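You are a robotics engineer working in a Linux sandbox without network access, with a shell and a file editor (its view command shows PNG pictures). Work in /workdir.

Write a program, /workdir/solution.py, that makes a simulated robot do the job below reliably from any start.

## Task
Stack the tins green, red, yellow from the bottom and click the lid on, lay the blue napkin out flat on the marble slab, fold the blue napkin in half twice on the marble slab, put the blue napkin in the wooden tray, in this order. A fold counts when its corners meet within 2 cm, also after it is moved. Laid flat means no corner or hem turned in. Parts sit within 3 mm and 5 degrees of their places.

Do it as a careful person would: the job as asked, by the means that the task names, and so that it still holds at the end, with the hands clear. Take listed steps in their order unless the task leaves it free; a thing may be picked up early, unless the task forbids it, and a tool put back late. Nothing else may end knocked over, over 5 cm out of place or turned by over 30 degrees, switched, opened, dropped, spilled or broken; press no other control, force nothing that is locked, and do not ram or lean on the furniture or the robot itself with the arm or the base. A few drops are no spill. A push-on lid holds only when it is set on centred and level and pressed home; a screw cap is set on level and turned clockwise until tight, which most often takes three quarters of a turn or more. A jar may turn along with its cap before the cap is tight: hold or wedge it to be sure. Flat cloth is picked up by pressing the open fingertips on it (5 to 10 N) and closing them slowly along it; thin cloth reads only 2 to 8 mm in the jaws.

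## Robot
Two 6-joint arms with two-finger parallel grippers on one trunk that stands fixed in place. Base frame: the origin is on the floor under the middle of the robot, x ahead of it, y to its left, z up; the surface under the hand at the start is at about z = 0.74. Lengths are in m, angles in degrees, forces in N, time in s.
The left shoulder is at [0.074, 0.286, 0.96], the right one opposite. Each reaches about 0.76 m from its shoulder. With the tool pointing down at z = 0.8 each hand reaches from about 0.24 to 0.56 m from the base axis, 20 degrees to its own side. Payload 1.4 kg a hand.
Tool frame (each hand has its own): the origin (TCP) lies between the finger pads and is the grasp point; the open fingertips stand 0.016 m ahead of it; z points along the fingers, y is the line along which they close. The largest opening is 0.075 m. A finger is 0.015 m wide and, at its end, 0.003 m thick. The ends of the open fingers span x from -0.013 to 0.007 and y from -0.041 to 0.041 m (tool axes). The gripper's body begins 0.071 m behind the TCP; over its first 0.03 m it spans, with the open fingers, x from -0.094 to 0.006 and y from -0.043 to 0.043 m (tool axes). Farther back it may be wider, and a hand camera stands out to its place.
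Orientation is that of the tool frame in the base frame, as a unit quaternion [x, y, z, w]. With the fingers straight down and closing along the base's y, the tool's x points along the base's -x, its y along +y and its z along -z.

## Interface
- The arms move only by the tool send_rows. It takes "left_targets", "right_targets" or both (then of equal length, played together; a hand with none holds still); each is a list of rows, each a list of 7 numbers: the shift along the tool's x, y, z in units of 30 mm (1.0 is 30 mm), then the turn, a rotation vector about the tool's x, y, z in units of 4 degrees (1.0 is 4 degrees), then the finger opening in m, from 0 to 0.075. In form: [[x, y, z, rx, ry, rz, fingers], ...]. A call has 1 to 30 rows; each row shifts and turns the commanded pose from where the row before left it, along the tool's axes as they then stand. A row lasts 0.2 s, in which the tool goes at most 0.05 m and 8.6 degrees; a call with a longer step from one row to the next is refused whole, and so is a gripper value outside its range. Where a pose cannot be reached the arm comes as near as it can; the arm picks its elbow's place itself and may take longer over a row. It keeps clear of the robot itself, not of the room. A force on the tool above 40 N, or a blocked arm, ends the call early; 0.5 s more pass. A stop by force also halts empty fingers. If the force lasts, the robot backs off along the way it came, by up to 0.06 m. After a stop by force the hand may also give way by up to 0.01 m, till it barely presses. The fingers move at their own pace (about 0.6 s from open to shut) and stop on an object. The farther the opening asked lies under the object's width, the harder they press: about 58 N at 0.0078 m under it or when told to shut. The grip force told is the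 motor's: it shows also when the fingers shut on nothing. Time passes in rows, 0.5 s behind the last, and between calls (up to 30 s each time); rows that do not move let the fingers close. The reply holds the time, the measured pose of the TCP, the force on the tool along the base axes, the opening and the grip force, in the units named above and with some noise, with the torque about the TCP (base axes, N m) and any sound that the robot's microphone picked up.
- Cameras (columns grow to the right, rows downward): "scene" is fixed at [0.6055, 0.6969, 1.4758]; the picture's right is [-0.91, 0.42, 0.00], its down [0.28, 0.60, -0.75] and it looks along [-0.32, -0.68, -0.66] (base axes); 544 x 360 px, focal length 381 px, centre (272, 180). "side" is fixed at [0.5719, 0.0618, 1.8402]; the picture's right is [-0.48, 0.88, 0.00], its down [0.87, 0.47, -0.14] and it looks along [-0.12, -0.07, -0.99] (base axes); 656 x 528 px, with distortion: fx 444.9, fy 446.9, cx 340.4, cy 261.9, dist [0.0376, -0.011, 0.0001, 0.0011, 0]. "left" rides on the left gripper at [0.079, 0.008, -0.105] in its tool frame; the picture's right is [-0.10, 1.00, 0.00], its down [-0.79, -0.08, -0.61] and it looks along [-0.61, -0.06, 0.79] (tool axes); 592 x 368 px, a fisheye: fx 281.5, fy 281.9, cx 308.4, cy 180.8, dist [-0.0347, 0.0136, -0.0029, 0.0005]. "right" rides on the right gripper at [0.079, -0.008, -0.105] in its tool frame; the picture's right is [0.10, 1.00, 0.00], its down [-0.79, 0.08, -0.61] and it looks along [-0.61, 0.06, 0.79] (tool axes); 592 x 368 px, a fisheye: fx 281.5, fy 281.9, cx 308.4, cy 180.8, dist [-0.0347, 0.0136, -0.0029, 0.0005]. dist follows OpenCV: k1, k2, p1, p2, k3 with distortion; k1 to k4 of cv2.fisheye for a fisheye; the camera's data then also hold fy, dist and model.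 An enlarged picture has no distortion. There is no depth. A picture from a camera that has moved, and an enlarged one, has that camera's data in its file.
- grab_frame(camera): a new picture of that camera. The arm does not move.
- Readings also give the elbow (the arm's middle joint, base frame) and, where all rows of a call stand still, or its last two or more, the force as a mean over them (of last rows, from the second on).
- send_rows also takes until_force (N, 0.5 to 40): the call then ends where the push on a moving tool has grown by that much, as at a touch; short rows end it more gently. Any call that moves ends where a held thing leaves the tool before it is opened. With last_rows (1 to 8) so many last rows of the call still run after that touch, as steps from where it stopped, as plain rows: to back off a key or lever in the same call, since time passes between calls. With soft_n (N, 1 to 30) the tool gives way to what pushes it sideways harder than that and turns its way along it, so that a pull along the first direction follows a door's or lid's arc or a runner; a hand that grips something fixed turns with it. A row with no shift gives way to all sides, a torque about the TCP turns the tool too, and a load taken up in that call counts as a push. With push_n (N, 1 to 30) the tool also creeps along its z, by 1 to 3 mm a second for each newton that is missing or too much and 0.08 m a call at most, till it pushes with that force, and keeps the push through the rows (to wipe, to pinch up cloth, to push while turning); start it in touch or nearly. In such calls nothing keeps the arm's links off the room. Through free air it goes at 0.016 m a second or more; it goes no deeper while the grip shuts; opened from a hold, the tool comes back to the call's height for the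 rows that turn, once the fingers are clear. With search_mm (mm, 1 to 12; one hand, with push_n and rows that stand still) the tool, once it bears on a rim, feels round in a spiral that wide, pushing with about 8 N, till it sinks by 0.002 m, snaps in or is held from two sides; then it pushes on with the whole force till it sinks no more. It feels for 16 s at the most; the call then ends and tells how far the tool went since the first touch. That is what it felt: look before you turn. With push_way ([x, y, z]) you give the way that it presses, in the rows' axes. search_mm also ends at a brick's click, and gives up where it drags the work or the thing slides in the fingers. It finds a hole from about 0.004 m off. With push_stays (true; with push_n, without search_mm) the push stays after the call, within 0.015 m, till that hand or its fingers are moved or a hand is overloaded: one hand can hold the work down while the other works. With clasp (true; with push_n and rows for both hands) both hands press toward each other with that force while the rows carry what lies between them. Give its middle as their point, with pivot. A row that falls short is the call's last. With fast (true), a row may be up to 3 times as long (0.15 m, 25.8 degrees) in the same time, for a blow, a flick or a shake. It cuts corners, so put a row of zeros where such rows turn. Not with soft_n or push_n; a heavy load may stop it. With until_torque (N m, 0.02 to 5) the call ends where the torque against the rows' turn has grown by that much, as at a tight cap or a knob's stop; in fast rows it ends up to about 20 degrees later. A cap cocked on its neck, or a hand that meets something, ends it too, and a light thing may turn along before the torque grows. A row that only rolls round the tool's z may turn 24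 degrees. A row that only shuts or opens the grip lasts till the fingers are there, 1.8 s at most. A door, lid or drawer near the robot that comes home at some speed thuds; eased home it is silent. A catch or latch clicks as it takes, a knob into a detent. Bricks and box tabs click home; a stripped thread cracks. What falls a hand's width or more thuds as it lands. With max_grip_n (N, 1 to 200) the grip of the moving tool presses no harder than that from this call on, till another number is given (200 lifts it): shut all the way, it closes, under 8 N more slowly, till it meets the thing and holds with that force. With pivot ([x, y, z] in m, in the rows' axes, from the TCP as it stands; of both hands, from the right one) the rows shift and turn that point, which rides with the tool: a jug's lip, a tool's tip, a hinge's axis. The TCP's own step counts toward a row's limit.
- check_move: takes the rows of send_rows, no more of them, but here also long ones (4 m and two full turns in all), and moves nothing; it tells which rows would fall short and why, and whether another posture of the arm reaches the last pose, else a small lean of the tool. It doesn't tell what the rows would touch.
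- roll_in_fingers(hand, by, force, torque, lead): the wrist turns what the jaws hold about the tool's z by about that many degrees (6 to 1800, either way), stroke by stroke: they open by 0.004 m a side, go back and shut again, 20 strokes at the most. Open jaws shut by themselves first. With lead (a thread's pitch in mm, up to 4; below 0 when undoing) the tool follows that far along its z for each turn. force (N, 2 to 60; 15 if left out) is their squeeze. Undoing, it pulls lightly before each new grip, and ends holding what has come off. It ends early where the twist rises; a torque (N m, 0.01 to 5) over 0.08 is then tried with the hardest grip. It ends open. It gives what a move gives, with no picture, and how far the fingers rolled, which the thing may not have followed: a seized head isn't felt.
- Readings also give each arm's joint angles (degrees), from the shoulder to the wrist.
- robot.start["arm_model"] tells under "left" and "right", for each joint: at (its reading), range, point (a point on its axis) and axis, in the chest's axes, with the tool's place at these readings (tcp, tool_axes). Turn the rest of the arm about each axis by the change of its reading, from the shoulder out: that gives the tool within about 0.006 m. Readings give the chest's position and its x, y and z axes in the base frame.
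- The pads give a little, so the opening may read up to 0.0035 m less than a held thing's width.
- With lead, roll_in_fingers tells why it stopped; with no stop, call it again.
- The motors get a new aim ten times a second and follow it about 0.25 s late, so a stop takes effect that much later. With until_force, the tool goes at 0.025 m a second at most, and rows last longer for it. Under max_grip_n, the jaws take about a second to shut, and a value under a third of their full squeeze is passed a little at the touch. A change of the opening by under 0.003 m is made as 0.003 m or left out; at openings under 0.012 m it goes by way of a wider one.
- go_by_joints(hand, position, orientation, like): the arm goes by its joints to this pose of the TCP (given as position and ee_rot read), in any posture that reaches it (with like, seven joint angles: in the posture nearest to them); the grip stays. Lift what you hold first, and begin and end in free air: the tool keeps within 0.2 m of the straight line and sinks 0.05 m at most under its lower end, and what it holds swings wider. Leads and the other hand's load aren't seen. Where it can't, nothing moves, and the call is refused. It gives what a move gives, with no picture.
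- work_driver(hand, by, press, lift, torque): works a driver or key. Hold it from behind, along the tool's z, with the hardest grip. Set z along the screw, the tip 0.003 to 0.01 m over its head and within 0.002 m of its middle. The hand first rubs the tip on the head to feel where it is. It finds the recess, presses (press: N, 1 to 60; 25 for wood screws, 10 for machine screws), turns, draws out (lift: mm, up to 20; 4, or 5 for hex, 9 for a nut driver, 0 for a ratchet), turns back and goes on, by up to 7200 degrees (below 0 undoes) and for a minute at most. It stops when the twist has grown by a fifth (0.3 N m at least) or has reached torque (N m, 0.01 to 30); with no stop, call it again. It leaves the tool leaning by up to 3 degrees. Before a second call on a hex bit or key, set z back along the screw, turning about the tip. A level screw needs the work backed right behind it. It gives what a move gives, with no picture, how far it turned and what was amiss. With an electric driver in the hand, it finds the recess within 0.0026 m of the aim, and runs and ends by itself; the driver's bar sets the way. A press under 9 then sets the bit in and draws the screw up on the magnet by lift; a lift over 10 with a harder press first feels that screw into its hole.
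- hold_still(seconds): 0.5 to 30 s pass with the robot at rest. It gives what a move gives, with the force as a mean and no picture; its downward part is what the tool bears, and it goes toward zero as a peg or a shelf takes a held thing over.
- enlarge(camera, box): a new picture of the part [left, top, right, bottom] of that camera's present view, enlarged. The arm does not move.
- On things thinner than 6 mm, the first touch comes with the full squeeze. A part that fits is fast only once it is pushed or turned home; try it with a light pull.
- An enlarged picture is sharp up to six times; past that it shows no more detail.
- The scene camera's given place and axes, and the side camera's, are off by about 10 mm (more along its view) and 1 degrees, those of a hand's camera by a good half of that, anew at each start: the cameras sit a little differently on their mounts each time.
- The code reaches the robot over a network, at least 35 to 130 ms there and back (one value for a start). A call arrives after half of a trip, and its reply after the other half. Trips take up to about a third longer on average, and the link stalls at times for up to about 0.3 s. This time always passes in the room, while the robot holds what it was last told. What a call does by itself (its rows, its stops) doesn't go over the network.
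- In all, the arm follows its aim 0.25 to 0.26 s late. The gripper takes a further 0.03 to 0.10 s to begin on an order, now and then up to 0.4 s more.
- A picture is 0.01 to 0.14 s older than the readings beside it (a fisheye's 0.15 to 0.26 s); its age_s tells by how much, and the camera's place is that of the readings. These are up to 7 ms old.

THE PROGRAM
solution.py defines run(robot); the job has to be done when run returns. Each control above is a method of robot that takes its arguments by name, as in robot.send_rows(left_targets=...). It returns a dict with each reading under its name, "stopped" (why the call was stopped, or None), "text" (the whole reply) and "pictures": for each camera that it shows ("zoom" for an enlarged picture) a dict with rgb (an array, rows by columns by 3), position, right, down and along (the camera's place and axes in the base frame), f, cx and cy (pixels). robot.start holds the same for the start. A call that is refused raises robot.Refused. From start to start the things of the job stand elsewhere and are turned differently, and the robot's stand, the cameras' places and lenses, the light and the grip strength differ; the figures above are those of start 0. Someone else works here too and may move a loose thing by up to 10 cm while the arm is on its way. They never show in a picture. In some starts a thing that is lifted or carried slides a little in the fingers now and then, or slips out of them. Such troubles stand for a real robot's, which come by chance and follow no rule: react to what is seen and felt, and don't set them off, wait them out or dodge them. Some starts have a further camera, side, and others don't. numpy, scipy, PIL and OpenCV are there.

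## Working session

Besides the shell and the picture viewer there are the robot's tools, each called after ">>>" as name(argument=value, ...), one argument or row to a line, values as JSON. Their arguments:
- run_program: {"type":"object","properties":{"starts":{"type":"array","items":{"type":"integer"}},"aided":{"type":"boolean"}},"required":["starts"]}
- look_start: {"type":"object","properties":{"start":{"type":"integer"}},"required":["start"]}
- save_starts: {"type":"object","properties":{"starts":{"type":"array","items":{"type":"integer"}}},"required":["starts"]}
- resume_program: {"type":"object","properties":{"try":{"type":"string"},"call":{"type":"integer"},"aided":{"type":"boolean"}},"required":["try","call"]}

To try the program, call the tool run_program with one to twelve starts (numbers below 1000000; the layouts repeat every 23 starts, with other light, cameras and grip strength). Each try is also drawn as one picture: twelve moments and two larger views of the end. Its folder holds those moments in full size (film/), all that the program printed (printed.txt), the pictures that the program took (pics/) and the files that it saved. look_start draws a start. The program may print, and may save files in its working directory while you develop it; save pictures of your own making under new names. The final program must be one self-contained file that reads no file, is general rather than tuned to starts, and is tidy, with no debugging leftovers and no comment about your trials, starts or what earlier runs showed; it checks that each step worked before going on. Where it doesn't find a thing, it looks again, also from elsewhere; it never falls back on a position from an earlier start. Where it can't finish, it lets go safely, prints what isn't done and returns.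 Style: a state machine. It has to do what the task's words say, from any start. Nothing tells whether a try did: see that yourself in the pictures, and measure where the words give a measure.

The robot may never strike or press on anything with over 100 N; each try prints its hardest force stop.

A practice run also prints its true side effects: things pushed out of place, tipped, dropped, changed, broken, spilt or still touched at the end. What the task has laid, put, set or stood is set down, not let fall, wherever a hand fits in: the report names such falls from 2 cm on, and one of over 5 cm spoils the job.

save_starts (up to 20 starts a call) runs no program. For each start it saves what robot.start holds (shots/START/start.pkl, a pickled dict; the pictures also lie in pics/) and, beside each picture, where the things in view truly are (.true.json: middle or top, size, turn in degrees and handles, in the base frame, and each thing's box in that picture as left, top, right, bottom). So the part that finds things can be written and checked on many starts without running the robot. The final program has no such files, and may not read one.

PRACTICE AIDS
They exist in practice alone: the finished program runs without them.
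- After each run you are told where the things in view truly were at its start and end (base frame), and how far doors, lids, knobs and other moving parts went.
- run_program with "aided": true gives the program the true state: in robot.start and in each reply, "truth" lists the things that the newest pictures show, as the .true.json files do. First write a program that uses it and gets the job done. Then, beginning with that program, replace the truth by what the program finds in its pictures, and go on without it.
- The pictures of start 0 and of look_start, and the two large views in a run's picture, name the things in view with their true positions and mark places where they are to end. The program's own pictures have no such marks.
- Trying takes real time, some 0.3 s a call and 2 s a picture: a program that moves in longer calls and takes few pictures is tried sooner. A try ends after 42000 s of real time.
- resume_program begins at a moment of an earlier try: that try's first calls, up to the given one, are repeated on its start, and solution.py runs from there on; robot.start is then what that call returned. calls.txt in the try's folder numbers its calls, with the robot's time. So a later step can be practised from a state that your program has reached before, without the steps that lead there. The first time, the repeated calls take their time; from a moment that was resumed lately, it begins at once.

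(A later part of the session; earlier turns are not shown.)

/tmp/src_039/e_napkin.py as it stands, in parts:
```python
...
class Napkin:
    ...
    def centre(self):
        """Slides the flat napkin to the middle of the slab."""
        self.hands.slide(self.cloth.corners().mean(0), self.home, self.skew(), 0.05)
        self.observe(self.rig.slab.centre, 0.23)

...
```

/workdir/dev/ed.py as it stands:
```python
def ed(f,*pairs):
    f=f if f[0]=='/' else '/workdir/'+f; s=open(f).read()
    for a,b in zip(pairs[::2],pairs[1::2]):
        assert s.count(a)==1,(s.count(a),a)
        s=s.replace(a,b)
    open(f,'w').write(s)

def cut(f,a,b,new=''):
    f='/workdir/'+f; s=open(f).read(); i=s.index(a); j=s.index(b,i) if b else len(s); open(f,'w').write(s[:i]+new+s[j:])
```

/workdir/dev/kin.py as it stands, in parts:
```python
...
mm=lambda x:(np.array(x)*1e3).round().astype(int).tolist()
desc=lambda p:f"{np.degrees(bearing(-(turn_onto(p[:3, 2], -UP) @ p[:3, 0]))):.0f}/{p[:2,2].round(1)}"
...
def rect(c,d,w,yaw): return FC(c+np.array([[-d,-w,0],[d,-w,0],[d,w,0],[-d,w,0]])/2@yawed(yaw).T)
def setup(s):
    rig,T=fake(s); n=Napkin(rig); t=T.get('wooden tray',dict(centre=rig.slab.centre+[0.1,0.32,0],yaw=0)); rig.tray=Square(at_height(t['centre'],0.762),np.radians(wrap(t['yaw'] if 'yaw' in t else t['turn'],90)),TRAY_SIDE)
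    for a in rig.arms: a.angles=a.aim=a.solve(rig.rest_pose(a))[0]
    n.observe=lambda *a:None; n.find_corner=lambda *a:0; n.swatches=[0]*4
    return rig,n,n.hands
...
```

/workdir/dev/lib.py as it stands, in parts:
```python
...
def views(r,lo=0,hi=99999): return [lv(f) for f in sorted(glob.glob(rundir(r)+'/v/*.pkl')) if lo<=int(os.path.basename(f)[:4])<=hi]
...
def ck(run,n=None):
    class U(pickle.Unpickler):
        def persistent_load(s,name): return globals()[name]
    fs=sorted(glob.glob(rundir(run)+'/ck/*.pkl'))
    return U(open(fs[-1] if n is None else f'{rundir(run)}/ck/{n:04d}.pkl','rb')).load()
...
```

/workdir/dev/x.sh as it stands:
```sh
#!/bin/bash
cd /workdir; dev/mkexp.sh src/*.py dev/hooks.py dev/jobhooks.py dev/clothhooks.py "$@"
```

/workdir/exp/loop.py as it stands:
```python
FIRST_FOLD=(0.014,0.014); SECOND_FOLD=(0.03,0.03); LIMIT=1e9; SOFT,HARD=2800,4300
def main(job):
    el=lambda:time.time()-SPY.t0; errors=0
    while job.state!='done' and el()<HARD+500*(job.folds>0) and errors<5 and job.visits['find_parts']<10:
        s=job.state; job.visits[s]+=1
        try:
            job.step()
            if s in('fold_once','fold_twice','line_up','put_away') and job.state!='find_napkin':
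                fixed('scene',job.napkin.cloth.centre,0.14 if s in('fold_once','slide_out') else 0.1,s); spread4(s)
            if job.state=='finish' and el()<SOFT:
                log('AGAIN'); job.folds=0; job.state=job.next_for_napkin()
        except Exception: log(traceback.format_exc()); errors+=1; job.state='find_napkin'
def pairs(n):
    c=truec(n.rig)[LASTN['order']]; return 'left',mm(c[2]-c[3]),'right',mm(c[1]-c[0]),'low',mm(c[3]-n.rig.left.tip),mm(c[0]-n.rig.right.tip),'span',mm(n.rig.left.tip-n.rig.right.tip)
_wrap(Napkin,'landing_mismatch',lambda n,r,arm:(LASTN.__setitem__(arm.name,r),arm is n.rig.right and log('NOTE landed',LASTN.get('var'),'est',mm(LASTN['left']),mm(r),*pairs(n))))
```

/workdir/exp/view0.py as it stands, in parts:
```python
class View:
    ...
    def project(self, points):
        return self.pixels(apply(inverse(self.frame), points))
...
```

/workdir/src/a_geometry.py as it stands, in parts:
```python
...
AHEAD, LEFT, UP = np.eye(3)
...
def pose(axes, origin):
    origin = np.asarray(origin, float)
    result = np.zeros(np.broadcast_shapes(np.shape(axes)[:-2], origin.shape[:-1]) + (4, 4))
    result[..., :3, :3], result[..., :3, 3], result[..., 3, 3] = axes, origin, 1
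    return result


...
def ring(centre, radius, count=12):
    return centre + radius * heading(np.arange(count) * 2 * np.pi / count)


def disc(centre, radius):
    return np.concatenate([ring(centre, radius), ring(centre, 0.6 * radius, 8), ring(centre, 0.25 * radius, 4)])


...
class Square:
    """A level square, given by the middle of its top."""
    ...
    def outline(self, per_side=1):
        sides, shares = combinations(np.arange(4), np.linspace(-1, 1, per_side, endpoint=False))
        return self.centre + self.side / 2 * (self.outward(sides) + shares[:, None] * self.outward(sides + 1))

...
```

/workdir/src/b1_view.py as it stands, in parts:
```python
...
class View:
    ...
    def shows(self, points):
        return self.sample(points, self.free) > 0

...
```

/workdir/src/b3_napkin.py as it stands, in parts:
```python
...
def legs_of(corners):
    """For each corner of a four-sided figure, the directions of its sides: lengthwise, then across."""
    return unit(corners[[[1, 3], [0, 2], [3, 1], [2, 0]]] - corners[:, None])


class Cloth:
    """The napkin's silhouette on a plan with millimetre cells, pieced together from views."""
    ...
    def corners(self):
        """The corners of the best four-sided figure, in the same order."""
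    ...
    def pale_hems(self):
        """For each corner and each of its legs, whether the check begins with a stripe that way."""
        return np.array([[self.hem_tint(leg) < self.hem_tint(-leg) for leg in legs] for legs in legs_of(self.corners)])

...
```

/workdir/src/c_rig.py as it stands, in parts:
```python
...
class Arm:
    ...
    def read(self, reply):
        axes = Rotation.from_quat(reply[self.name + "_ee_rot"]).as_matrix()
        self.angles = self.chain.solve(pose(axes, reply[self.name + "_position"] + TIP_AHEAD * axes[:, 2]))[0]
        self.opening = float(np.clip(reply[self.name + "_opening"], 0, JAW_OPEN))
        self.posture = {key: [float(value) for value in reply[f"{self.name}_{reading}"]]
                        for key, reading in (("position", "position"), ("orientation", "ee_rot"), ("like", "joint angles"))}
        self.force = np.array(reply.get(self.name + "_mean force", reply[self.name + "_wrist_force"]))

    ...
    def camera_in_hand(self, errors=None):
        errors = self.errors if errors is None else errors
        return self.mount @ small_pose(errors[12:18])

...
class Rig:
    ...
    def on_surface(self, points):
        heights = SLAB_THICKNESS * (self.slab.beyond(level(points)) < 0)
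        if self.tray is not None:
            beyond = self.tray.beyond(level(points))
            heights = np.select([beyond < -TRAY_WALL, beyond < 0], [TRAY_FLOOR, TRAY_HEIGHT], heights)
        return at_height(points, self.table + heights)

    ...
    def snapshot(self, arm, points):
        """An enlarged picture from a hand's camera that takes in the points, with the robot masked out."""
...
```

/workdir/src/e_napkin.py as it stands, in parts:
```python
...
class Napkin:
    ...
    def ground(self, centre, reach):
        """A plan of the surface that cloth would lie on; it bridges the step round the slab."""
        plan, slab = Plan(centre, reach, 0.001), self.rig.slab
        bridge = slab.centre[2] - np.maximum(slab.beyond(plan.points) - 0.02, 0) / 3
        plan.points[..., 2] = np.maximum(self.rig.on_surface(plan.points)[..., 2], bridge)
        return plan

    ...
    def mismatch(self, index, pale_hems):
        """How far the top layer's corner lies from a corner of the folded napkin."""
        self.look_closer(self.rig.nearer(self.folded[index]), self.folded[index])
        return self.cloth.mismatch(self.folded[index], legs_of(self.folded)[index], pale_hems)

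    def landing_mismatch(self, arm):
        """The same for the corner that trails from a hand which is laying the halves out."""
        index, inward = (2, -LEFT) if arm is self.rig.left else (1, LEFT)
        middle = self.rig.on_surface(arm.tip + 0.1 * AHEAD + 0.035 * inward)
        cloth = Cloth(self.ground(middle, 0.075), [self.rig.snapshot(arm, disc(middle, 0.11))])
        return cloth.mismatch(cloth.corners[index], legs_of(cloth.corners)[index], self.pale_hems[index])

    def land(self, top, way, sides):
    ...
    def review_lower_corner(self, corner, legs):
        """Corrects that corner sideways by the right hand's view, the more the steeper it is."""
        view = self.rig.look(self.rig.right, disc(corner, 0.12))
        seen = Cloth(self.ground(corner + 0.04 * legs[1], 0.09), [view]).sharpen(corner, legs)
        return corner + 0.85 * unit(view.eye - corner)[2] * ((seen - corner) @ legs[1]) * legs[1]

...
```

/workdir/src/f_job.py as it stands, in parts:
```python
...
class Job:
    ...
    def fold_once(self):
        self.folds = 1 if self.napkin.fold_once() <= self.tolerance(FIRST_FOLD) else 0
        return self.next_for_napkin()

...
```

```bash
cd /workdir/dev && cat > t_f1.py <<'EOF'
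from kin import *
import time
class S: n=1
lib.SPY=S; lib.LASTN={}; lib.pairs=lambda n:[]; lib._state=lib.rec=lambda *a,**k:0
exec(open('/workdir/exp/v225.py').read(),lib.__dict__)
for s in map(int,sys.argv[1:]):
    rig,n,h=setup(s); n.cloth=c=rect(n.mat,0.31,0.31,0); c.views=[]; c.hem_tint=lambda w:w[0]; c.outline=Square(n.mat,0,0.31).outline(60); c.pale_hems=lambda:np.zeros((4,2),bool)
    lib.nearest_stripe=lambda *a:np.zeros(3); rig.snapshot=lambda *a:0; rig.wait=lambda *a:0; n.mismatch=lambda *a:0
    k=[0.02,0.02,0.02,0.02,0.02,0.02,0.02,0.02,0.02,0.02,0,0]
    def lm(a):
        P=n.rig.on_surface(a.tip+0.125*AHEAD); a.lens.frame=a.pose@a.camera_in_hand(); print('   ',a.name,'px',a.lens.project(P).round().tolist(),'tip',mm(a.tip),desc(a.pose),'eye',mm(a.lens.eye-P)); return k.pop(0)
    n.landing_mismatch=lm
    print(s,rig.slab.centre[:2]); t=time.time(); n.fold_once(); print(time.time()-t)
EOF
python3 t_f1.py 7 2>&1 | tail -20; cat > t_smoke.py <<'EOF'
from lib import *
job,T=ck('224_start99',589); n=job.napkin; rig=job.rig
vs=[d['v'] for d in views('224_start99',580,589)]
c=Cloth(n.ground(n.cloth.centre,0.3),vs); print(len(vs),c.share,c.pale_hems()); n.pale_hems=c.pale_hems()
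ds=views('224_start99',622,637); print([(d['n'],d['tag']) for d in ds])
n.cloth=Cloth(n.ground(n.lane,0.3),[d['v'] for d in ds[::-1]]); n.look_closer=lambda *a:0; n.spine=-AHEAD
print([n.mismatch(i,n.pale_hems[i+1,::-1]) for i in(0,1)])
class A: pass
for name,i,d in(('left',2,ds[-1]),('right',1,ds[-2])):
    a=A(); a.tip=n.cloth.corners[i]-0.125*AHEAD; setattr(rig,name,a); rig.snapshot=lambda *a:d['v']; print(n.landing_mismatch(a))
rig.look=lambda *a:ds[-2]['v']; print(n.review_lower_corner(n.cloth.corners[1]+0.004*LEFT,np.array([-AHEAD,LEFT]))-n.cloth.corners[1])
EOF
python3 t_smoke.py
```

```text
7 [0.46 0.29]
    left px [136.0, 124.0] tip [399, 421, 804] 82/[0.  0.6] eye [-147, -136, 95]
    right px [222.0, 18.0] tip [399, 129, 804] 104/[0.5 0.5] eye [-150, -124, 122]
    left px [168.0, 97.0] tip [399, 421, 804] 79/[0.3 0.6] eye [-172, -130, 93]
    right px [260.0, 11.0] tip [399, 129, 804] 107/[0.6 0.5] eye [-165, -126, 111]
    left px [180.0, 105.0] tip [399, 425, 804] 72/[0.4 0.5] eye [-188, -123, 93]
    right px [259.0, 11.0] tip [399, 125, 804] 103/[0.6 0.5] eye [-168, -129, 101]
    left px [176.0, 95.0] tip [399, 421, 804] 73/[0.4 0.6] eye [-186, -128, 76]
    right px [259.0, 11.0] tip [399, 129, 804] 103/[0.6 0.5] eye [-168, -128, 101]
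    left px [190.0, 100.0] tip [399, 421, 804] 66/[0.4 0.6] eye [-201, -119, 76]
    right px [259.0, 11.0] tip [399, 129, 804] 103/[0.6 0.5] eye [-168, -128, 101]
    left px [185.0, 89.0] tip [399, 421, 804] 67/[0.5 0.7] eye [-200, -122, 59]
    right px [259.0, 11.0] tip [399, 129, 804] 103/[0.6 0.5] eye [-168, -128, 101]
4.802821159362793
2 1.0439125910509885 [[ True False]
 [False False]
 [False  True]
 [ True  True]]
[(629, 'left'), (633, 'left'), (637, 'left')]
[np.float64(0.0009999999999999937), np.float64(0.0009999999999999838)]
0.001000000000000006
0.0009999999999999985
[0. 0. 0.]
```

```bash
cd /workdir/dev && sed -i 's/^class S: n=1/class S: n=0/; s/k=\[0.02,.*/k=[0.02,0.02,0,0]/' t_f1.py && python3 t_f1.py 0 1 4 5 7 9 10 11 13 16 17 18 2>&1 | tail -80 | grep -v '^[0-9]*\.[0-9]*$'
```

```text
0 [ 0.46 -0.06]
    left px [415.0, 92.0] tip [399, 71, 804] -94/[0.4 0.1] eye [-165, 62, 178]
    right px [167.0, 95.0] tip [399, -221, 804] 84/[0.2 0.2] eye [-148, -101, 154]
    left px [413.0, 75.0] tip [399, 71, 804] -101/[0.4 0.1] eye [-157, 66, 178]
    right px [198.0, 79.0] tip [399, -221, 804] 86/[0.4 0.2] eye [-170, -98, 149]
1 [ 0.41 -0.01]
    left px [414.0, 102.0] tip [399, 121, 804] -93/[0.4 0.2] eye [-169, 50, 181]
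    right px [137.0, 110.0] tip [399, -171, 804] 82/[-0.   0.3] eye [-127, -112, 145]
    left px [412.0, 85.0] tip [399, 121, 804] -100/[0.4 0.2] eye [-162, 55, 181]
    right px [146.0, 116.0] tip [399, -171, 804] 75/[0.1 0.4] eye [-144, -121, 130]
4 [0.36 0.14]
    left px [447.0, 95.0] tip [394, 271, 804] -96/[0.2 0.1] eye [-136, 60, 184]
    right px [196.0, 69.0] tip [394, -21, 804] 92/[0.4 0.2] eye [-161, -97, 154]
    left px [445.0, 77.0] tip [394, 271, 804] -103/[0.2 0.1] eye [-128, 61, 184]
    right px [196.0, 69.0] tip [394, -21, 804] 92/[0.4 0.2] eye [-161, -97, 154]
5 [0.41 0.19]
    left px [448.0, 95.0] tip [399, 321, 804] -96/[0.2 0.1] eye [-134, 61, 184]
    right px [229.0, 72.0] tip [399, 29, 804] 91/[0.6 0.1] eye [-187, -87, 150]
    left px [444.0, 87.0] tip [399, 321, 804] -102/[0.2 0.2] eye [-132, 46, 190]
    right px [229.0, 72.0] tip [399, 29, 804] 91/[0.6 0.1] eye [-187, -87, 150]
7 [0.46 0.29]
    left px [136.0, 124.0] tip [399, 421, 804] 82/[0.  0.6] eye [-147, -136, 95]
    right px [222.0, 18.0] tip [399, 129, 804] 104/[0.5 0.5] eye [-150, -124, 122]
    left px [168.0, 97.0] tip [399, 421, 804] 79/[0.3 0.6] eye [-172, -130, 93]
    right px [260.0, 11.0] tip [399, 129, 804] 107/[0.6 0.5] eye [-165, -126, 111]
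9 [ 0.36 -0.06]
    left px [414.0, 91.0] tip [394, 71, 804] -94/[0.4 0.1] eye [-166, 62, 177]
    right px [166.0, 87.0] tip [394, -221, 804] 85/[0.2 0.3] eye [-148, -110, 144]
    left px [413.0, 61.0] tip [394, 71, 804] -103/[ 0.4 -0. ] eye [-151, 81, 170]
    right px [172.0, 90.0] tip [394, -221, 804] 78/[0.3 0.4] eye [-161, -117, 130]
10 [0.41 0.29]
    left px [479.0, 110.0] tip [399, 421, 804] -97/[-0.   0.3] eye [-105, 43, 190]
    right px [227.0, 40.0] tip [399, 129, 804] 92/[0.6 0.4] eye [-176, -120, 115]
    left px [478.0, 117.0] tip [399, 421, 804] -98/[-0.   0.4] eye [-107, 26, 194]
    right px [227.0, 40.0] tip [399, 129, 804] 92/[0.6 0.4] eye [-176, -120, 115]
11 [0.36 0.24]
    left px [169.0, 112.0] tip [394, 371, 804] 91/[0.2 0.1] eye [-152, -95, 158]
    right px [231.0, 69.0] tip [394, 79, 804] 87/[0.6 0.1] eye [-192, -96, 139]
    left px [198.0, 93.0] tip [394, 371, 804] 92/[0.4 0.1] eye [-175, -95, 150]
    right px [231.0, 69.0] tip [394, 79, 804] 87/[0.6 0.1] eye [-192, -96, 139]
13 [0.46 0.04]
    left px [417.0, 98.0] tip [399, 171, 804] -89/[0.4 0.1] eye [-168, 69, 172]
    right px [196.0, 78.0] tip [399, -121, 804] 91/[0.4 0.1] eye [-163, -90, 161]
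    left px [418.0, 85.0] tip [399, 171, 804] -90/[ 0.4 -0. ] eye [-165, 84, 163]
    right px [195.0, 65.0] tip [399, -121, 804] 93/[0.4 0.2] eye [-158, -103, 150]
16 [ 0.51 -0.01]
    left px [415.0, 97.0] tip [434, 121, 804] -95/[0.4 0.2] eye [-166, 51, 182]
    right px [191.0, 57.0] tip [434, -171, 804] 94/[0.4 0.3] eye [-153, -112, 140]
    left px [383.0, 96.0] tip [434, 121, 804] -93/[0.6 0.2] eye [-193, 55, 168]
    right px [193.0, 60.0] tip [434, -171, 804] 88/[0.4 0.4] eye [-162, -118, 127]
17 [ 0.51 -0.11]
    left px [383.0, 74.0] tip [434, 21, 804] -101/[0.6 0.1] eye [-180, 70, 167]
    right px [196.0, 86.0] tip [434, -271, 804] 90/[0.4 0. ] eye [-165, -80, 167]
    left px [378.0, 73.0] tip [434, 21, 804] -106/[0.6 0.1] eye [-181, 62, 171]
    right px [196.0, 86.0] tip [434, -271, 804] 90/[0.4 0. ] eye [-165, -80, 167]
18 [0.36 0.04]
    left px [448.0, 98.0] tip [394, 171, 804] -90/[ 0.2 -0. ] eye [-140, 81, 172]
    right px [199.0, 100.0] tip [394, -121, 804] 89/[ 0.4 -0.1] eye [-171, -63, 175]
    left px [418.0, 74.0] tip [394, 171, 804] -92/[ 0.4 -0.1] eye [-162, 94, 156]
    right px [199.0, 100.0] tip [394, -121, 804] 89/[ 0.4 -0.1] eye [-171, -63, 175]
```

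```bash
cd /workdir && cat > /tmp/e.py <<'EOF'
import sys; sys.path.insert(0,'dev')
from ed import *
ed('src/e_napkin.py','''        """The same for the corner that trails from a hand which is laying the halves out."""
''','''        """The same for the corner that trails from a hand which is laying the halves out, if that hand sees it."""
''','''        cloth = Cloth(self.ground(middle, 0.075), [self.rig.snapshot(arm, disc(middle, 0.11))])
        return cloth.mismatch(cloth.corners[index], legs_of(cloth.corners)[index], self.pale_hems[index])
''','''        view = self.rig.snapshot(arm, disc(middle, 0.11))
        cloth = Cloth(self.ground(middle, 0.075), [view])
        if not view.shows(ring(cloth.corners[index], 0.008)).all():
            return 0.0
        return cloth.mismatch(cloth.corners[index], legs_of(cloth.corners)[index], self.pale_hems[index])
''')
EOF
python3 /tmp/e.py; dev/x.sh exp/common.py exp/loop.py exp/v225.py; cd dev; python3 t_smoke.py | tail -3; cd ..; python3 -c "import solution"; mkdir -p bak/225; cp -r src exp bak/225/
```

```text
0.001000000000000006
0.0009999999999999985
[0. 0. 0.]
```

>>> run_program(
  starts=[129,117,119,123,122,124,127,126,134,135,132,133],
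  aided=true,
)

```text
start 129: the program ran to its end; ended at 2085 s after 1360 calls; force stops 0; side effects: none; picture: runs/225_start129/film.png
truly, at the start (base frame, m): green tiffin tin middle [0.334, 0.195, 0.763], turned -95.0 degrees; red tiffin tin middle [0.347, -0.297, 0.763], turned -3.0 degrees; yellow tiffin tin middle [0.298, 0.321, 0.763], turned -137.0 degrees; tiffin lid middle [0.38, -0.432, 0.754], turned -9.0 degrees; blue napkin middle [0.575, -0.38, 0.762], its own corners [[0.572, -0.357, 0.741], [0.667, -0.416, 0.741], [0.627, -0.326, 0.741], [0.46, -0.315, 0.743]], 19% lying open; marble slab top [0.46, -0.06, 0.75], turned -90.0 degrees; lunch tray top [0.625, 0.254, 0.745], turned -88.0 degrees
truly, at the end (base frame, m): green tiffin tin middle [0.334, 0.195, 0.763], turned -94.0 degrees; red tiffin tin middle [0.334, 0.196, 0.803], turned 52.0 degrees; yellow tiffin tin middle [0.335, 0.196, 0.843], turned -127.0 degrees; tiffin lid middle [0.335, 0.196, 0.874], turned 63.0 degrees; blue napkin middle [0.454, -0.056, 0.752], its own corners [[0.61, 0.094, 0.751], [0.603, -0.211, 0.751], [0.298, -0.211, 0.751], [0.3, 0.101, 0.751]], 97% lying open; marble slab top [0.46, -0.06, 0.75], turned -90.0 degrees; lunch tray top [0.625, 0.254, 0.745], turned -88.0 degrees

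start 117: the program ran to its end; ended at 2202 s after 1526 calls; force stops 0; side effects: none; picture: runs/225_start117/film.png
truly, at the start (base frame, m): green tiffin tin middle [0.255, 0.22, 0.763], turned -70.0 degrees; red tiffin tin middle [0.269, -0.24, 0.763], turned -93.0 degrees; yellow tiffin tin middle [0.295, 0.35, 0.763], turned 24.0 degrees; tiffin lid middle [0.378, -0.393, 0.754], turned 108.0 degrees; blue napkin middle [0.535, -0.304, 0.763], its own corners [[0.539, -0.291, 0.741], [0.62, -0.354, 0.741], [0.563, -0.262, 0.741], [0.436, -0.247, 0.742]], 16% lying open; marble slab top [0.41, -0.01, 0.75], turned -90.0 degrees; lunch tray top [0.484, 0.3, 0.745], turned -90.0 degrees; wooden tray middle [0.484, 0.3, 0.751], turned -90.0 degrees
truly, at the end (base frame, m): green tiffin tin middle [0.256, 0.221, 0.763], turned -70.0 degrees; red tiffin tin middle [0.257, 0.222, 0.803], turned -108.0 degrees; yellow tiffin tin middle [0.256, 0.222, 0.843], turned 26.0 degrees; tiffin lid middle [0.256, 0.222, 0.874], turned 180.0 degrees; blue napkin middle [0.373, -0.026, 0.756], its own corners [[0.466, -0.099, 0.751], [0.454, -0.096, 0.752], [0.458, -0.096, 0.751], [0.329, 0.016, 0.761]], 26% lying open; marble slab top [0.41, -0.01, 0.75], turned -90.0 degrees; lunch tray top [0.484, 0.3, 0.745], turned -90.0 degrees; wooden tray middle [0.484, 0.3, 0.751], turned -90.0 degrees

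start 119: the program ran to its end; ended at 2118 s after 1393 calls; force stops 0; side effects: none; picture: runs/225_start119/film.png
truly, at the start (base frame, m): green tiffin tin middle [0.297, 0.412, 0.763], turned 11.0 degrees; red tiffin tin middle [0.221, -0.09, 0.763], turned -88.0 degrees; yellow tiffin tin middle [0.266, 0.525, 0.763], turned 1.0 degrees; tiffin lid middle [0.248, -0.215, 0.754], turned 120.0 degrees; blue napkin middle [0.47, -0.148, 0.764], its own corners [[0.456, -0.117, 0.741], [0.556, -0.129, 0.741], [0.475, -0.093, 0.743], [0.381, -0.144, 0.748]], 15% lying open; marble slab top [0.36, 0.14, 0.75], turned -90.0 degrees; lunch tray top [0.509, 0.459, 0.745], turned -96.0 degrees; wooden tray middle [0.509, 0.459, 0.751], turned -96.0 degrees
truly, at the end (base frame, m): green tiffin tin middle [0.298, 0.412, 0.763], turned 11.0 degrees; red tiffin tin middle [0.298, 0.411, 0.803], turned -17.0 degrees; yellow tiffin tin middle [0.298, 0.411, 0.843], turned 4.0 degrees; tiffin lid middle [0.298, 0.411, 0.874], turned -144.0 degrees; blue napkin middle [0.51, 0.47, 0.749], its own corners [[0.438, 0.392, 0.756], [0.439, 0.432, 0.749], [0.427, 0.41, 0.746], [0.424, 0.408, 0.756]], 26% lying open; marble slab top [0.36, 0.14, 0.75], turned -90.0 degrees; lunch tray top [0.509, 0.459, 0.745], turned -96.0 degrees; wooden tray middle [0.509, 0.459, 0.751], turned -96.0 degrees

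start 123: the program ran to its end; ended at 2125 s after 1423 calls; force stops 0; side effects: none; picture: runs/225_start123/film.png
truly, at the start (base frame, m): green tiffin tin middle [0.241, 0.425, 0.763], turned 129.0 degrees; red tiffin tin middle [0.276, -0.043, 0.763], turned -95.0 degrees; yellow tiffin tin middle [0.304, 0.574, 0.763], turned -34.0 degrees; tiffin lid middle [0.317, -0.199, 0.754], turned -62.0 degrees; blue napkin middle [0.479, -0.089, 0.761], its own corners [[0.47, -0.073, 0.741], [0.555, -0.134, 0.742], [0.531, -0.054, 0.741], [0.413, -0.05, 0.741]], 16% lying open; marble slab top [0.41, 0.19, 0.75], turned -90.0 degrees; lunch tray top [0.543, 0.513, 0.745], turned -95.0 degrees; wooden tray middle [0.543, 0.513, 0.751], turned -95.0 degrees
truly, at the end (base frame, m): green tiffin tin middle [0.232, 0.434, 0.763], turned 128.0 degrees; red tiffin tin middle [0.232, 0.435, 0.803], turned -20.0 degrees; yellow tiffin tin middle [0.231, 0.435, 0.843], turned -55.0 degrees; tiffin lid middle [0.231, 0.435, 0.874], turned 69.0 degrees; blue napkin middle [0.413, 0.148, 0.755], its own corners [[0.492, 0.078, 0.751], [0.477, 0.083, 0.77], [0.473, 0.077, 0.757], [0.493, 0.087, 0.756]], 25% lying open; marble slab top [0.41, 0.19, 0.75], turned -90.0 degrees; lunch tray top [0.543, 0.513, 0.745], turned -95.0 degrees

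start 122: the program ran to its end; ended at 1982 s after 1219 calls; force stops 0; side effects: none; picture: runs/225_start122/film.png
truly, at the start (base frame, m): green tiffin tin middle [0.336, 0.523, 0.763], turned 39.0 degrees; red tiffin tin middle [0.386, 0.044, 0.763], turned -122.0 degrees; yellow tiffin tin middle [0.346, 0.654, 0.763], turned -77.0 degrees; tiffin lid middle [0.442, -0.085, 0.754], turned 172.0 degrees; blue napkin middle [0.638, 0.003, 0.763], its own corners [[0.634, 0.024, 0.741], [0.712, -0.054, 0.741], [0.673, 0.046, 0.741], [0.528, 0.056, 0.742]], 17% lying open; marble slab top [0.46, 0.29, 0.75], turned -90.0 degrees; lunch tray top [0.53, 0.602, 0.745], turned -90.0 degrees; wooden tray middle [0.53, 0.602, 0.751], turned -90.0 degrees
truly, at the end (base frame, m): green tiffin tin middle [0.336, 0.539, 0.763], turned 40.0 degrees; red tiffin tin middle [0.335, 0.54, 0.803], turned -46.0 degrees; yellow tiffin tin middle [0.336, 0.54, 0.843], turned -72.0 degrees; tiffin lid middle [0.336, 0.54, 0.874], turned -115.0 degrees; blue napkin middle [0.44, 0.286, 0.753], its own corners [[0.292, 0.446, 0.751], [0.576, 0.417, 0.763], [0.589, 0.131, 0.753], [0.285, 0.145, 0.751]], 90% lying open; marble slab top [0.46, 0.29, 0.75], turned -90.0 degrees; lunch tray top [0.53, 0.602, 0.745], turned -90.0 degrees

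start 124: the program ran to its end; ended at 2386 s after 1639 calls; force stops 0; side effects: none; picture: runs/225_start124/film.png
truly, at the start (base frame, m): green tiffin tin middle [0.247, 0.169, 0.763], turned -90.0 degrees; red tiffin tin middle [0.252, -0.31, 0.763], turned -76.0 degrees; yellow tiffin tin middle [0.269, 0.29, 0.763], turned 128.0 degrees; tiffin lid middle [0.21, -0.449, 0.754], turned -61.0 degrees; blue napkin middle [0.487, -0.407, 0.765], its own corners [[0.482, -0.379, 0.741], [0.581, -0.429, 0.741], [0.509, -0.363, 0.752], [0.408, -0.371, 0.741]], 16% lying open; marble slab top [0.36, -0.06, 0.75], turned -90.0 degrees; lunch tray top [0.497, 0.27, 0.745], turned -90.0 degrees; wooden tray middle [0.497, 0.27, 0.751], turned -90.0 degrees
truly, at the end (base frame, m): green tiffin tin middle [0.248, 0.169, 0.763], turned -90.0 degrees; red tiffin tin middle [0.248, 0.169, 0.803], turned 9.0 degrees; yellow tiffin tin middle [0.248, 0.17, 0.843], turned 124.0 degrees; tiffin lid middle [0.248, 0.17, 0.874], turned 11.0 degrees; blue napkin middle [0.383, -0.081, 0.753], its own corners [[0.451, 0.08, 0.757], [0.456, 0.069, 0.76], [0.45, -0.243, 0.756], [0.459, -0.23, 0.758]], 50% lying open; marble slab top [0.36, -0.06, 0.75], turned -90.0 degrees; lunch tray top [0.497, 0.27, 0.745], turned -90.0 degrees; wooden tray middle [0.497, 0.27, 0.751], turned -90.0 degrees

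start 127: the program ran to its end; ended at 1785 s after 1162 calls; force stops 0; side effects: none; picture: runs/225_start127/film.png
truly, at the start (base frame, m): green tiffin tin middle [0.26, 0.551, 0.763], turned -24.0 degrees; red tiffin tin middle [0.317, 0.032, 0.763], turned 156.0 degrees; yellow tiffin tin middle [0.288, 0.695, 0.763], turned 36.0 degrees; tiffin lid middle [0.317, -0.096, 0.754], turned -175.0 degrees; blue napkin middle [0.559, -0.014, 0.765], its own corners [[0.563, 0.01, 0.741], [0.651, -0.032, 0.743], [0.579, 0.042, 0.743], [0.472, -0.009, 0.745]], 16% lying open; marble slab top [0.41, 0.29, 0.75], turned -90.0 degrees; lunch tray top [0.482, 0.605, 0.745], turned -93.0 degrees; wooden tray middle [0.482, 0.605, 0.751], turned -93.0 degrees
truly, at the end (base frame, m): green tiffin tin middle [0.261, 0.551, 0.763], turned -23.0 degrees; red tiffin tin middle [0.261, 0.551, 0.803], turned -127.0 degrees; yellow tiffin tin middle [0.261, 0.552, 0.843], turned 38.0 degrees; tiffin lid middle [0.261, 0.552, 0.874], turned -93.0 degrees; blue napkin middle [0.475, 0.609, 0.749], its own corners [[0.399, 0.529, 0.752], [0.397, 0.539, 0.752], [0.411, 0.529, 0.747], [0.394, 0.548, 0.751]], 26% lying open; marble slab top [0.41, 0.29, 0.75], turned -90.0 degrees; lunch tray top [0.482, 0.605, 0.745], turned -93.0 degrees; wooden tray middle [0.482, 0.605, 0.751], turned -93.0 degrees

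start 126: the program ran to its end; ended at 1786 s after 1169 calls; force stops 0; side effects: none; picture: runs/225_start126/film.png
truly, at the start (base frame, m): green tiffin tin middle [0.204, 0.473, 0.763], turned -143.0 degrees; red tiffin tin middle [0.229, 0.002, 0.763], turned -90.0 degrees; yellow tiffin tin middle [0.226, 0.633, 0.763], turned -52.0 degrees; tiffin lid middle [0.257, -0.121, 0.754], turned 158.0 degrees; blue napkin middle [0.496, -0.026, 0.765], its own corners [[0.506, 0.001, 0.741], [0.571, -0.073, 0.741], [0.549, 0.01, 0.747], [0.41, -0.006, 0.741]], 17% lying open; marble slab top [0.36, 0.24, 0.75], turned -90.0 degrees; lunch tray top [0.44, 0.571, 0.745], turned -89.0 degrees; wooden tray middle [0.44, 0.571, 0.751], turned -89.0 degrees
truly, at the end (base frame, m): green tiffin tin middle [0.206, 0.474, 0.763], turned -143.0 degrees; red tiffin tin middle [0.207, 0.474, 0.803], turned -20.0 degrees; yellow tiffin tin middle [0.207, 0.473, 0.843], turned -78.0 degrees; tiffin lid middle [0.207, 0.473, 0.874], turned -119.0 degrees; blue napkin middle [0.356, 0.242, 0.752], its own corners [[0.218, 0.402, 0.758], [0.204, 0.098, 0.76], [0.497, 0.084, 0.751], [0.502, 0.389, 0.761]], 92% lying open; marble slab top [0.36, 0.24, 0.75], turned -90.0 degrees; lunch tray top [0.44, 0.571, 0.745], turned -89.0 degrees; wooden tray middle [0.44, 0.571, 0.751], turned -89.0 degrees

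start 134: the program ran to its end; ended at 938 s after 780 calls; force stops 0; side effects: none; picture: runs/225_start134/film.png
truly, at the start (base frame, m): green tiffin tin middle [0.305, 0.286, 0.763], turned -65.0 degrees; red tiffin tin middle [0.314, -0.191, 0.763], turned -94.0 degrees; yellow tiffin tin middle [0.301, 0.412, 0.763], turned -100.0 degrees; tiffin lid middle [0.418, -0.315, 0.754], turned 118.0 degrees; blue napkin middle [0.578, -0.245, 0.765], its own corners [[0.585, -0.218, 0.741], [0.664, -0.288, 0.742], [0.629, -0.214, 0.753], [0.497, -0.205, 0.742]], 16% lying open; marble slab top [0.46, 0.04, 0.75], turned -90.0 degrees; lunch tray top [0.495, 0.361, 0.745], turned -93.0 degrees; wooden tray middle [0.495, 0.361, 0.751], turned -93.0 degrees
truly, at the end (base frame, m): green tiffin tin middle [0.308, 0.286, 0.763], turned -64.0 degrees; red tiffin tin middle [0.308, 0.286, 0.803], turned -78.0 degrees; yellow tiffin tin middle [0.308, 0.287, 0.843], turned -87.0 degrees; tiffin lid middle [0.413, -0.155, 0.762], turned 153.0 degrees; blue napkin middle [0.578, -0.245, 0.765], its own corners [[0.585, -0.218, 0.741], [0.664, -0.288, 0.742], [0.629, -0.214, 0.753], [0.497, -0.205, 0.742]], 16% lying open; marble slab top [0.46, 0.04, 0.75], turned -90.0 degrees; lunch tray top [0.495, 0.361, 0.745], turned -93.0 degrees; wooden tray middle [0.495, 0.361, 0.751], turned -93.0 degrees

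start 135: the program ran to its end; ended at 2197 s after 1477 calls; force stops 0; side effects: none; picture: runs/225_start135/film.png
truly, at the start (base frame, m): green tiffin tin middle [0.391, 0.264, 0.763], turned -160.0 degrees; red tiffin tin middle [0.431, -0.243, 0.763], turned 177.0 degrees; yellow tiffin tin middle [0.387, 0.417, 0.763], turned 16.0 degrees; tiffin lid middle [0.453, -0.357, 0.754], turned 98.0 degrees; blue napkin middle [0.627, -0.312, 0.761], its own corners [[0.616, -0.296, 0.741], [0.724, -0.296, 0.741], [0.639, -0.253, 0.741], [0.496, -0.283, 0.744]], 19% lying open; marble slab top [0.51, -0.01, 0.75], turned -90.0 degrees; lunch tray top [0.577, 0.303, 0.745], turned -88.0 degrees; wooden tray middle [0.577, 0.303, 0.751], turned -88.0 degrees
truly, at the end (base frame, m): green tiffin tin middle [0.391, 0.264, 0.763], turned -160.0 degrees; red tiffin tin middle [0.391, 0.264, 0.803], turned -44.0 degrees; yellow tiffin tin middle [0.391, 0.264, 0.843], turned 15.0 degrees; tiffin lid middle [0.391, 0.264, 0.874], turned -139.0 degrees; blue napkin middle [0.478, -0.063, 0.754], its own corners [[0.284, -0.128, 0.743], [0.563, -0.251, 0.741], [0.482, -0.066, 0.751], [0.421, 0.106, 0.766]], 75% lying open; marble slab top [0.51, -0.01, 0.75], turned -90.0 degrees; lunch tray top [0.577, 0.303, 0.745], turned -88.0 degrees

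start 132: the program ran to its end; ended at 1901 s after 1267 calls; force stops 0; side effects: none; picture: runs/225_start132/film.png
truly, at the start (base frame, m): green tiffin tin middle [0.399, 0.152, 0.763], turned -108.0 degrees; red tiffin tin middle [0.382, -0.341, 0.763], turned -87.0 degrees; yellow tiffin tin middle [0.355, 0.289, 0.763], turned -124.0 degrees; tiffin lid middle [0.452, -0.467, 0.754], turned 94.0 degrees; blue napkin middle [0.628, -0.393, 0.762], its own corners [[0.625, -0.359, 0.741], [0.715, -0.406, 0.741], [0.668, -0.347, 0.76], [0.572, -0.343, 0.741]], 15% lying open; marble slab top [0.51, -0.11, 0.75], turned -90.0 degrees; lunch tray top [0.606, 0.217, 0.745], turned -86.0 degrees; wooden tray middle [0.606, 0.217, 0.751], turned -86.0 degrees
truly, at the end (base frame, m): green tiffin tin middle [0.399, 0.152, 0.763], turned -108.0 degrees; red tiffin tin middle [0.399, 0.152, 0.803], turned -39.0 degrees; yellow tiffin tin middle [0.399, 0.152, 0.843], turned -124.0 degrees; tiffin lid middle [0.399, 0.152, 0.874], turned 166.0 degrees; blue napkin middle [0.509, -0.113, 0.752], its own corners [[0.66, -0.265, 0.751], [0.359, -0.271, 0.756], [0.352, 0.039, 0.752], [0.66, 0.04, 0.751]], 94% lying open; marble slab top [0.51, -0.11, 0.75], turned -90.0 degrees; lunch tray top [0.606, 0.217, 0.745], turned -86.0 degrees

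start 133: the program ran to its end; ended at 2320 s after 1536 calls; force stops 0; side effects: none; picture: runs/225_start133/film.png
truly, at the start (base frame, m): green tiffin tin middle [0.232, 0.295, 0.763], turned -96.0 degrees; red tiffin tin middle [0.221, -0.193, 0.763], turned -179.0 degrees; yellow tiffin tin middle [0.234, 0.445, 0.763], turned -97.0 degrees; tiffin lid middle [0.317, -0.34, 0.754], turned 124.0 degrees; blue napkin middle [0.504, -0.268, 0.762], its own corners [[0.514, -0.252, 0.741], [0.584, -0.334, 0.741], [0.559, -0.218, 0.741], [0.412, -0.189, 0.759]], 18% lying open; marble slab top [0.36, 0.04, 0.75], turned -90.0 degrees; lunch tray top [0.44, 0.366, 0.745], turned -91.0 degrees; wooden tray middle [0.44, 0.366, 0.751], turned -91.0 degrees
truly, at the end (base frame, m): green tiffin tin middle [0.233, 0.295, 0.763], turned -96.0 degrees; red tiffin tin middle [0.233, 0.295, 0.803], turned -164.0 degrees; yellow tiffin tin middle [0.234, 0.296, 0.843], turned -103.0 degrees; tiffin lid middle [0.234, 0.296, 0.874], turned -135.0 degrees; blue napkin middle [0.463, 0.013, 0.752], its own corners [[0.397, -0.147, 0.75], [0.406, -0.143, 0.751], [0.628, 0.075, 0.741], [0.624, 0.067, 0.741]], 50% lying open; marble slab top [0.36, 0.04, 0.75], turned -90.0 degrees; lunch tray top [0.44, 0.366, 0.745], turned -91.0 degrees; wooden tray middle [0.44, 0.366, 0.751], turned -91.0 degrees
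```

```bash
cd /workdir; ls runs | tail -12; grep -c Traceback runs/225_*/log.txt; grep -h "SETBACK" runs/225_*/log.txt | sed 's/^\[[^]]*\] //' | cut -c1-130 | sort | uniq -c | sort -rn; sed -n 18,60p runs/225_start134/log.txt | cut -c1-200
```

```text
225_start117
225_start119
225_start122
225_start123
225_start124
225_start126
225_start127
225_start129
225_start132
225_start133
225_start134
225_start135
runs/225_start117/log.txt:0
runs/225_start119/log.txt:0
runs/225_start122/log.txt:0
runs/225_start123/log.txt:0
runs/225_start124/log.txt:0
runs/225_start126/log.txt:0
runs/225_start127/log.txt:0
runs/225_start129/log.txt:0
runs/225_start132/log.txt:0
runs/225_start133/log.txt:0
runs/225_start134/log.txt:0
runs/225_start135/log.txt:0
     15 SETBACK fold_once Setback('the middle line did not come up in a clean ridge') ['fold_once', '_fold1', 'fold_once', 'take_middle_li
      6 SETBACK find_parts Setback('not in sight: lid') ['find_parts', 'survey']
      3 SETBACK move_part Setback('the lid part is not where it was') ['move_part', 'move_next', 'pick_up', 'refind']
      3 SETBACK draw_out Setback('the napkin is not in sight') ['draw_out', 'draw_out', 'observe', '__init__']
      1 SETBACK stretch Setback('the cloth did not come up between the fingers') ['stretch', 'stretch', 'take_hem', '_pn', 'pinch']
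      1 SETBACK stretch Setback('stopped in row 4 (left hand): the held thing left the tool; the commanded pose is now the measured one') 
      1 SETBACK smooth Setback('the napkin cannot be reached there') ['smooth', 'smooth', 'pull_apart', 'touch']
      1 SETBACK move_part Setback('stopped in row 6 (left hand): the held thing left the tool; the commanded pose is now the measured one'
      1 SETBACK move_part Setback('stopped in row 16 (right hand): the held thing left the tool; the commanded pose is now the measured on
      1 SETBACK fold_twice Setback('the fingers did not catch both layers') ['fold_twice', 'fold_twice', 'scoop']
      1 SETBACK fold_once Setback('the napkin is not in sight') ['fold_once', '_fold1', 'fold_once', 'land', 'landing_mismatch', '__init__
      1 SETBACK draw_out Setback('the cloth did not come up between the fingers') ['draw_out', 'draw_out', 'take_corner', 'take_hem', '_pn
      1 SETBACK calibrate Setback('the right camera saw too little of the slab') ['calibrate', 'calibrate', 'sight_slab']
      1 SETBACK calibrate Setback('the left camera saw too little of the slab') ['calibrate', 'calibrate', 'sight_slab']
[174 201s 172r]   refind yellow [0.2997 0.4166 0.7845] [ 0.2 -0.2]
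[182 208s 179r]   grip yellow [ -6.1  41.6 -16. ] tilt [2.5 0.8] open 0.0035
[185 215s 188r]   grip yellow [ -5.8  41.1 -17. ] tilt [0.6 0.3] open 0.0035
[188 217s 191r]   grip yellow [ -5.9  41.2 -16.8] tilt [0.1 0.1] open 0.0035
[188 217s 191r]   aimed (array([-1.,  0., 61.]), 1) [-1.4 -1.3 62.4]
[193 221s 195r]   grip yellow [ -5.8  41.1 -17. ] tilt [ 0.3 -0.3] open 0.0035
[209 236s 215r]   refind yellow [0.3046 0.2877 0.8679] [-0.2 -4.1]
[209 236s 215r] STATE -> move_part cpu 10 {'grab': 2, 'go_b': 22, 'send': 119, 'hold': 30, 'enla': 30}
[211 239s 217r] PLAN yellow left [0.305  0.2879 0.864 ]
[216 244s 220r]   refind yellow [0.306  0.2876 0.8675] [-0.  -4.9]
[219 246s 222r]   refind yellow [0.3061 0.2878 0.8673] [-0.1 -4.8]
[225 251s 229r]   grip yellow [ -6.3  41.7 -15.3] tilt [ 0.9 -7.3] open 0.0035
[230 260s 238r]   grip yellow [ -6.   41.1 -16.2] tilt [0.4 1.2] open 0.0035
[233 262s 241r]   grip yellow [ -5.9  40.9 -16.5] tilt [-0.2  0.6] open 0.0035
[233 262s 241r]   aimed (array([ 2.,  0., 61.]), 2) [ 0.2 -0.5 62.9]
[238 266s 246r]   grip yellow [ -5.8  40.8 -16.6] tilt [ 0.2 -0.1] open 0.0035
[255 281s 267r]   refind yellow [0.3061 0.288  0.8675] [-4.5 -3.9]
[255 281s 267r] STATE -> move_part cpu 10 {'grab': 2, 'go_b': 23, 'send': 157, 'hold': 37, 'enla': 35}
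[257 284s 269r] PLAN yellow left [0.3063 0.2883 0.8635]
[262 288s 272r]   refind yellow [0.3058 0.2877 0.8674] [-4.2 -4.3]
[265 290s 274r]   refind yellow [0.306  0.2879 0.8679] [-4. -4.]
[271 296s 281r]   grip yellow [ -6.7  41.4 -16.9] tilt [-3.1 -5.2] open 0.0038
[275 304s 289r]   grip yellow [ -6.4  41.  -17.5] tilt [0.9 0.4] open 0.0038
[279 307s 293r]   grip yellow [ -6.3  40.9 -17.7] tilt [0.1 0.2] open 0.0038
[279 307s 293r]   aimed (array([ 2.,  1., 59.]), 1) [ 0.3 -0.3 62.1]
[284 311s 298r]   grip yellow [ -6.3  41.  -17.6] tilt [ 0.4 -0.5] open 0.0038
[301 326s 317r]   refind yellow [0.3077 0.2887 0.8673] [-6.4 -2.7]
[301 326s 317r] STATE -> move_part cpu 11 {'grab': 2, 'go_b': 24, 'send': 194, 'hold': 44, 'enla': 40}
[303 329s 318r] PLAN yellow left [0.3076 0.2883 0.8633]
[308 334s 322r]   refind yellow [0.3073 0.2884 0.8675] [-6.4 -2.8]
[311 336s 324r]   refind yellow [0.3087 0.2892 0.8665] [-6.6 -3.6]
[317 342s 330r]   grip yellow [ -7.8  41.6 -18.5] tilt [-4.8 -6. ] open 0.0039
[321 350s 339r]   grip yellow [ -7.2  40.8 -20. ] tilt [0.8 1. ] open 0.0039
[328 355s 346r]   grip yellow [ -6.   41.7 -16.7] tilt [ 3.6 -0.1] open 0.0035
[328 355s 346r]   aimed (array([ 0.,  3., 57.]), 3) [ 0.5  1.5 59.1]
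[333 358s 351r]   grip yellow [ -6.4  41.9 -16.3] tilt [ 0.4 -0.4] open 0.0035
[349 372s 369r]   refind yellow [0.31   0.2894 0.8631] [ 0.3 -1. ]
[349 372s 369r] STATE -> move_part cpu 12 {'grab': 2, 'go_b': 25, 'send': 232, 'hold': 50, 'enla': 45}
[351 376s 371r] PLAN lid right [0.3395 0.0013 0.756 ]
[356 381s 375r]   refind lid [ 0.4184 -0.3142  0.7462] [0.1 0.1]
[359 383s 377r]   refind lid [ 0.4186 -0.314   0.7466] [-0.   0.3]
[365 388s 383r]   grip lid [-2.1  0.1  7.8] tilt [1.  0.3] open 0.0227
[366 392s 386r]   REPLY send_rows stopped in row 16 (right hand): the held thing left the tool; the commanded pose is now the measured one ['stopped in row 16 (right hand): the held thing left the too
```

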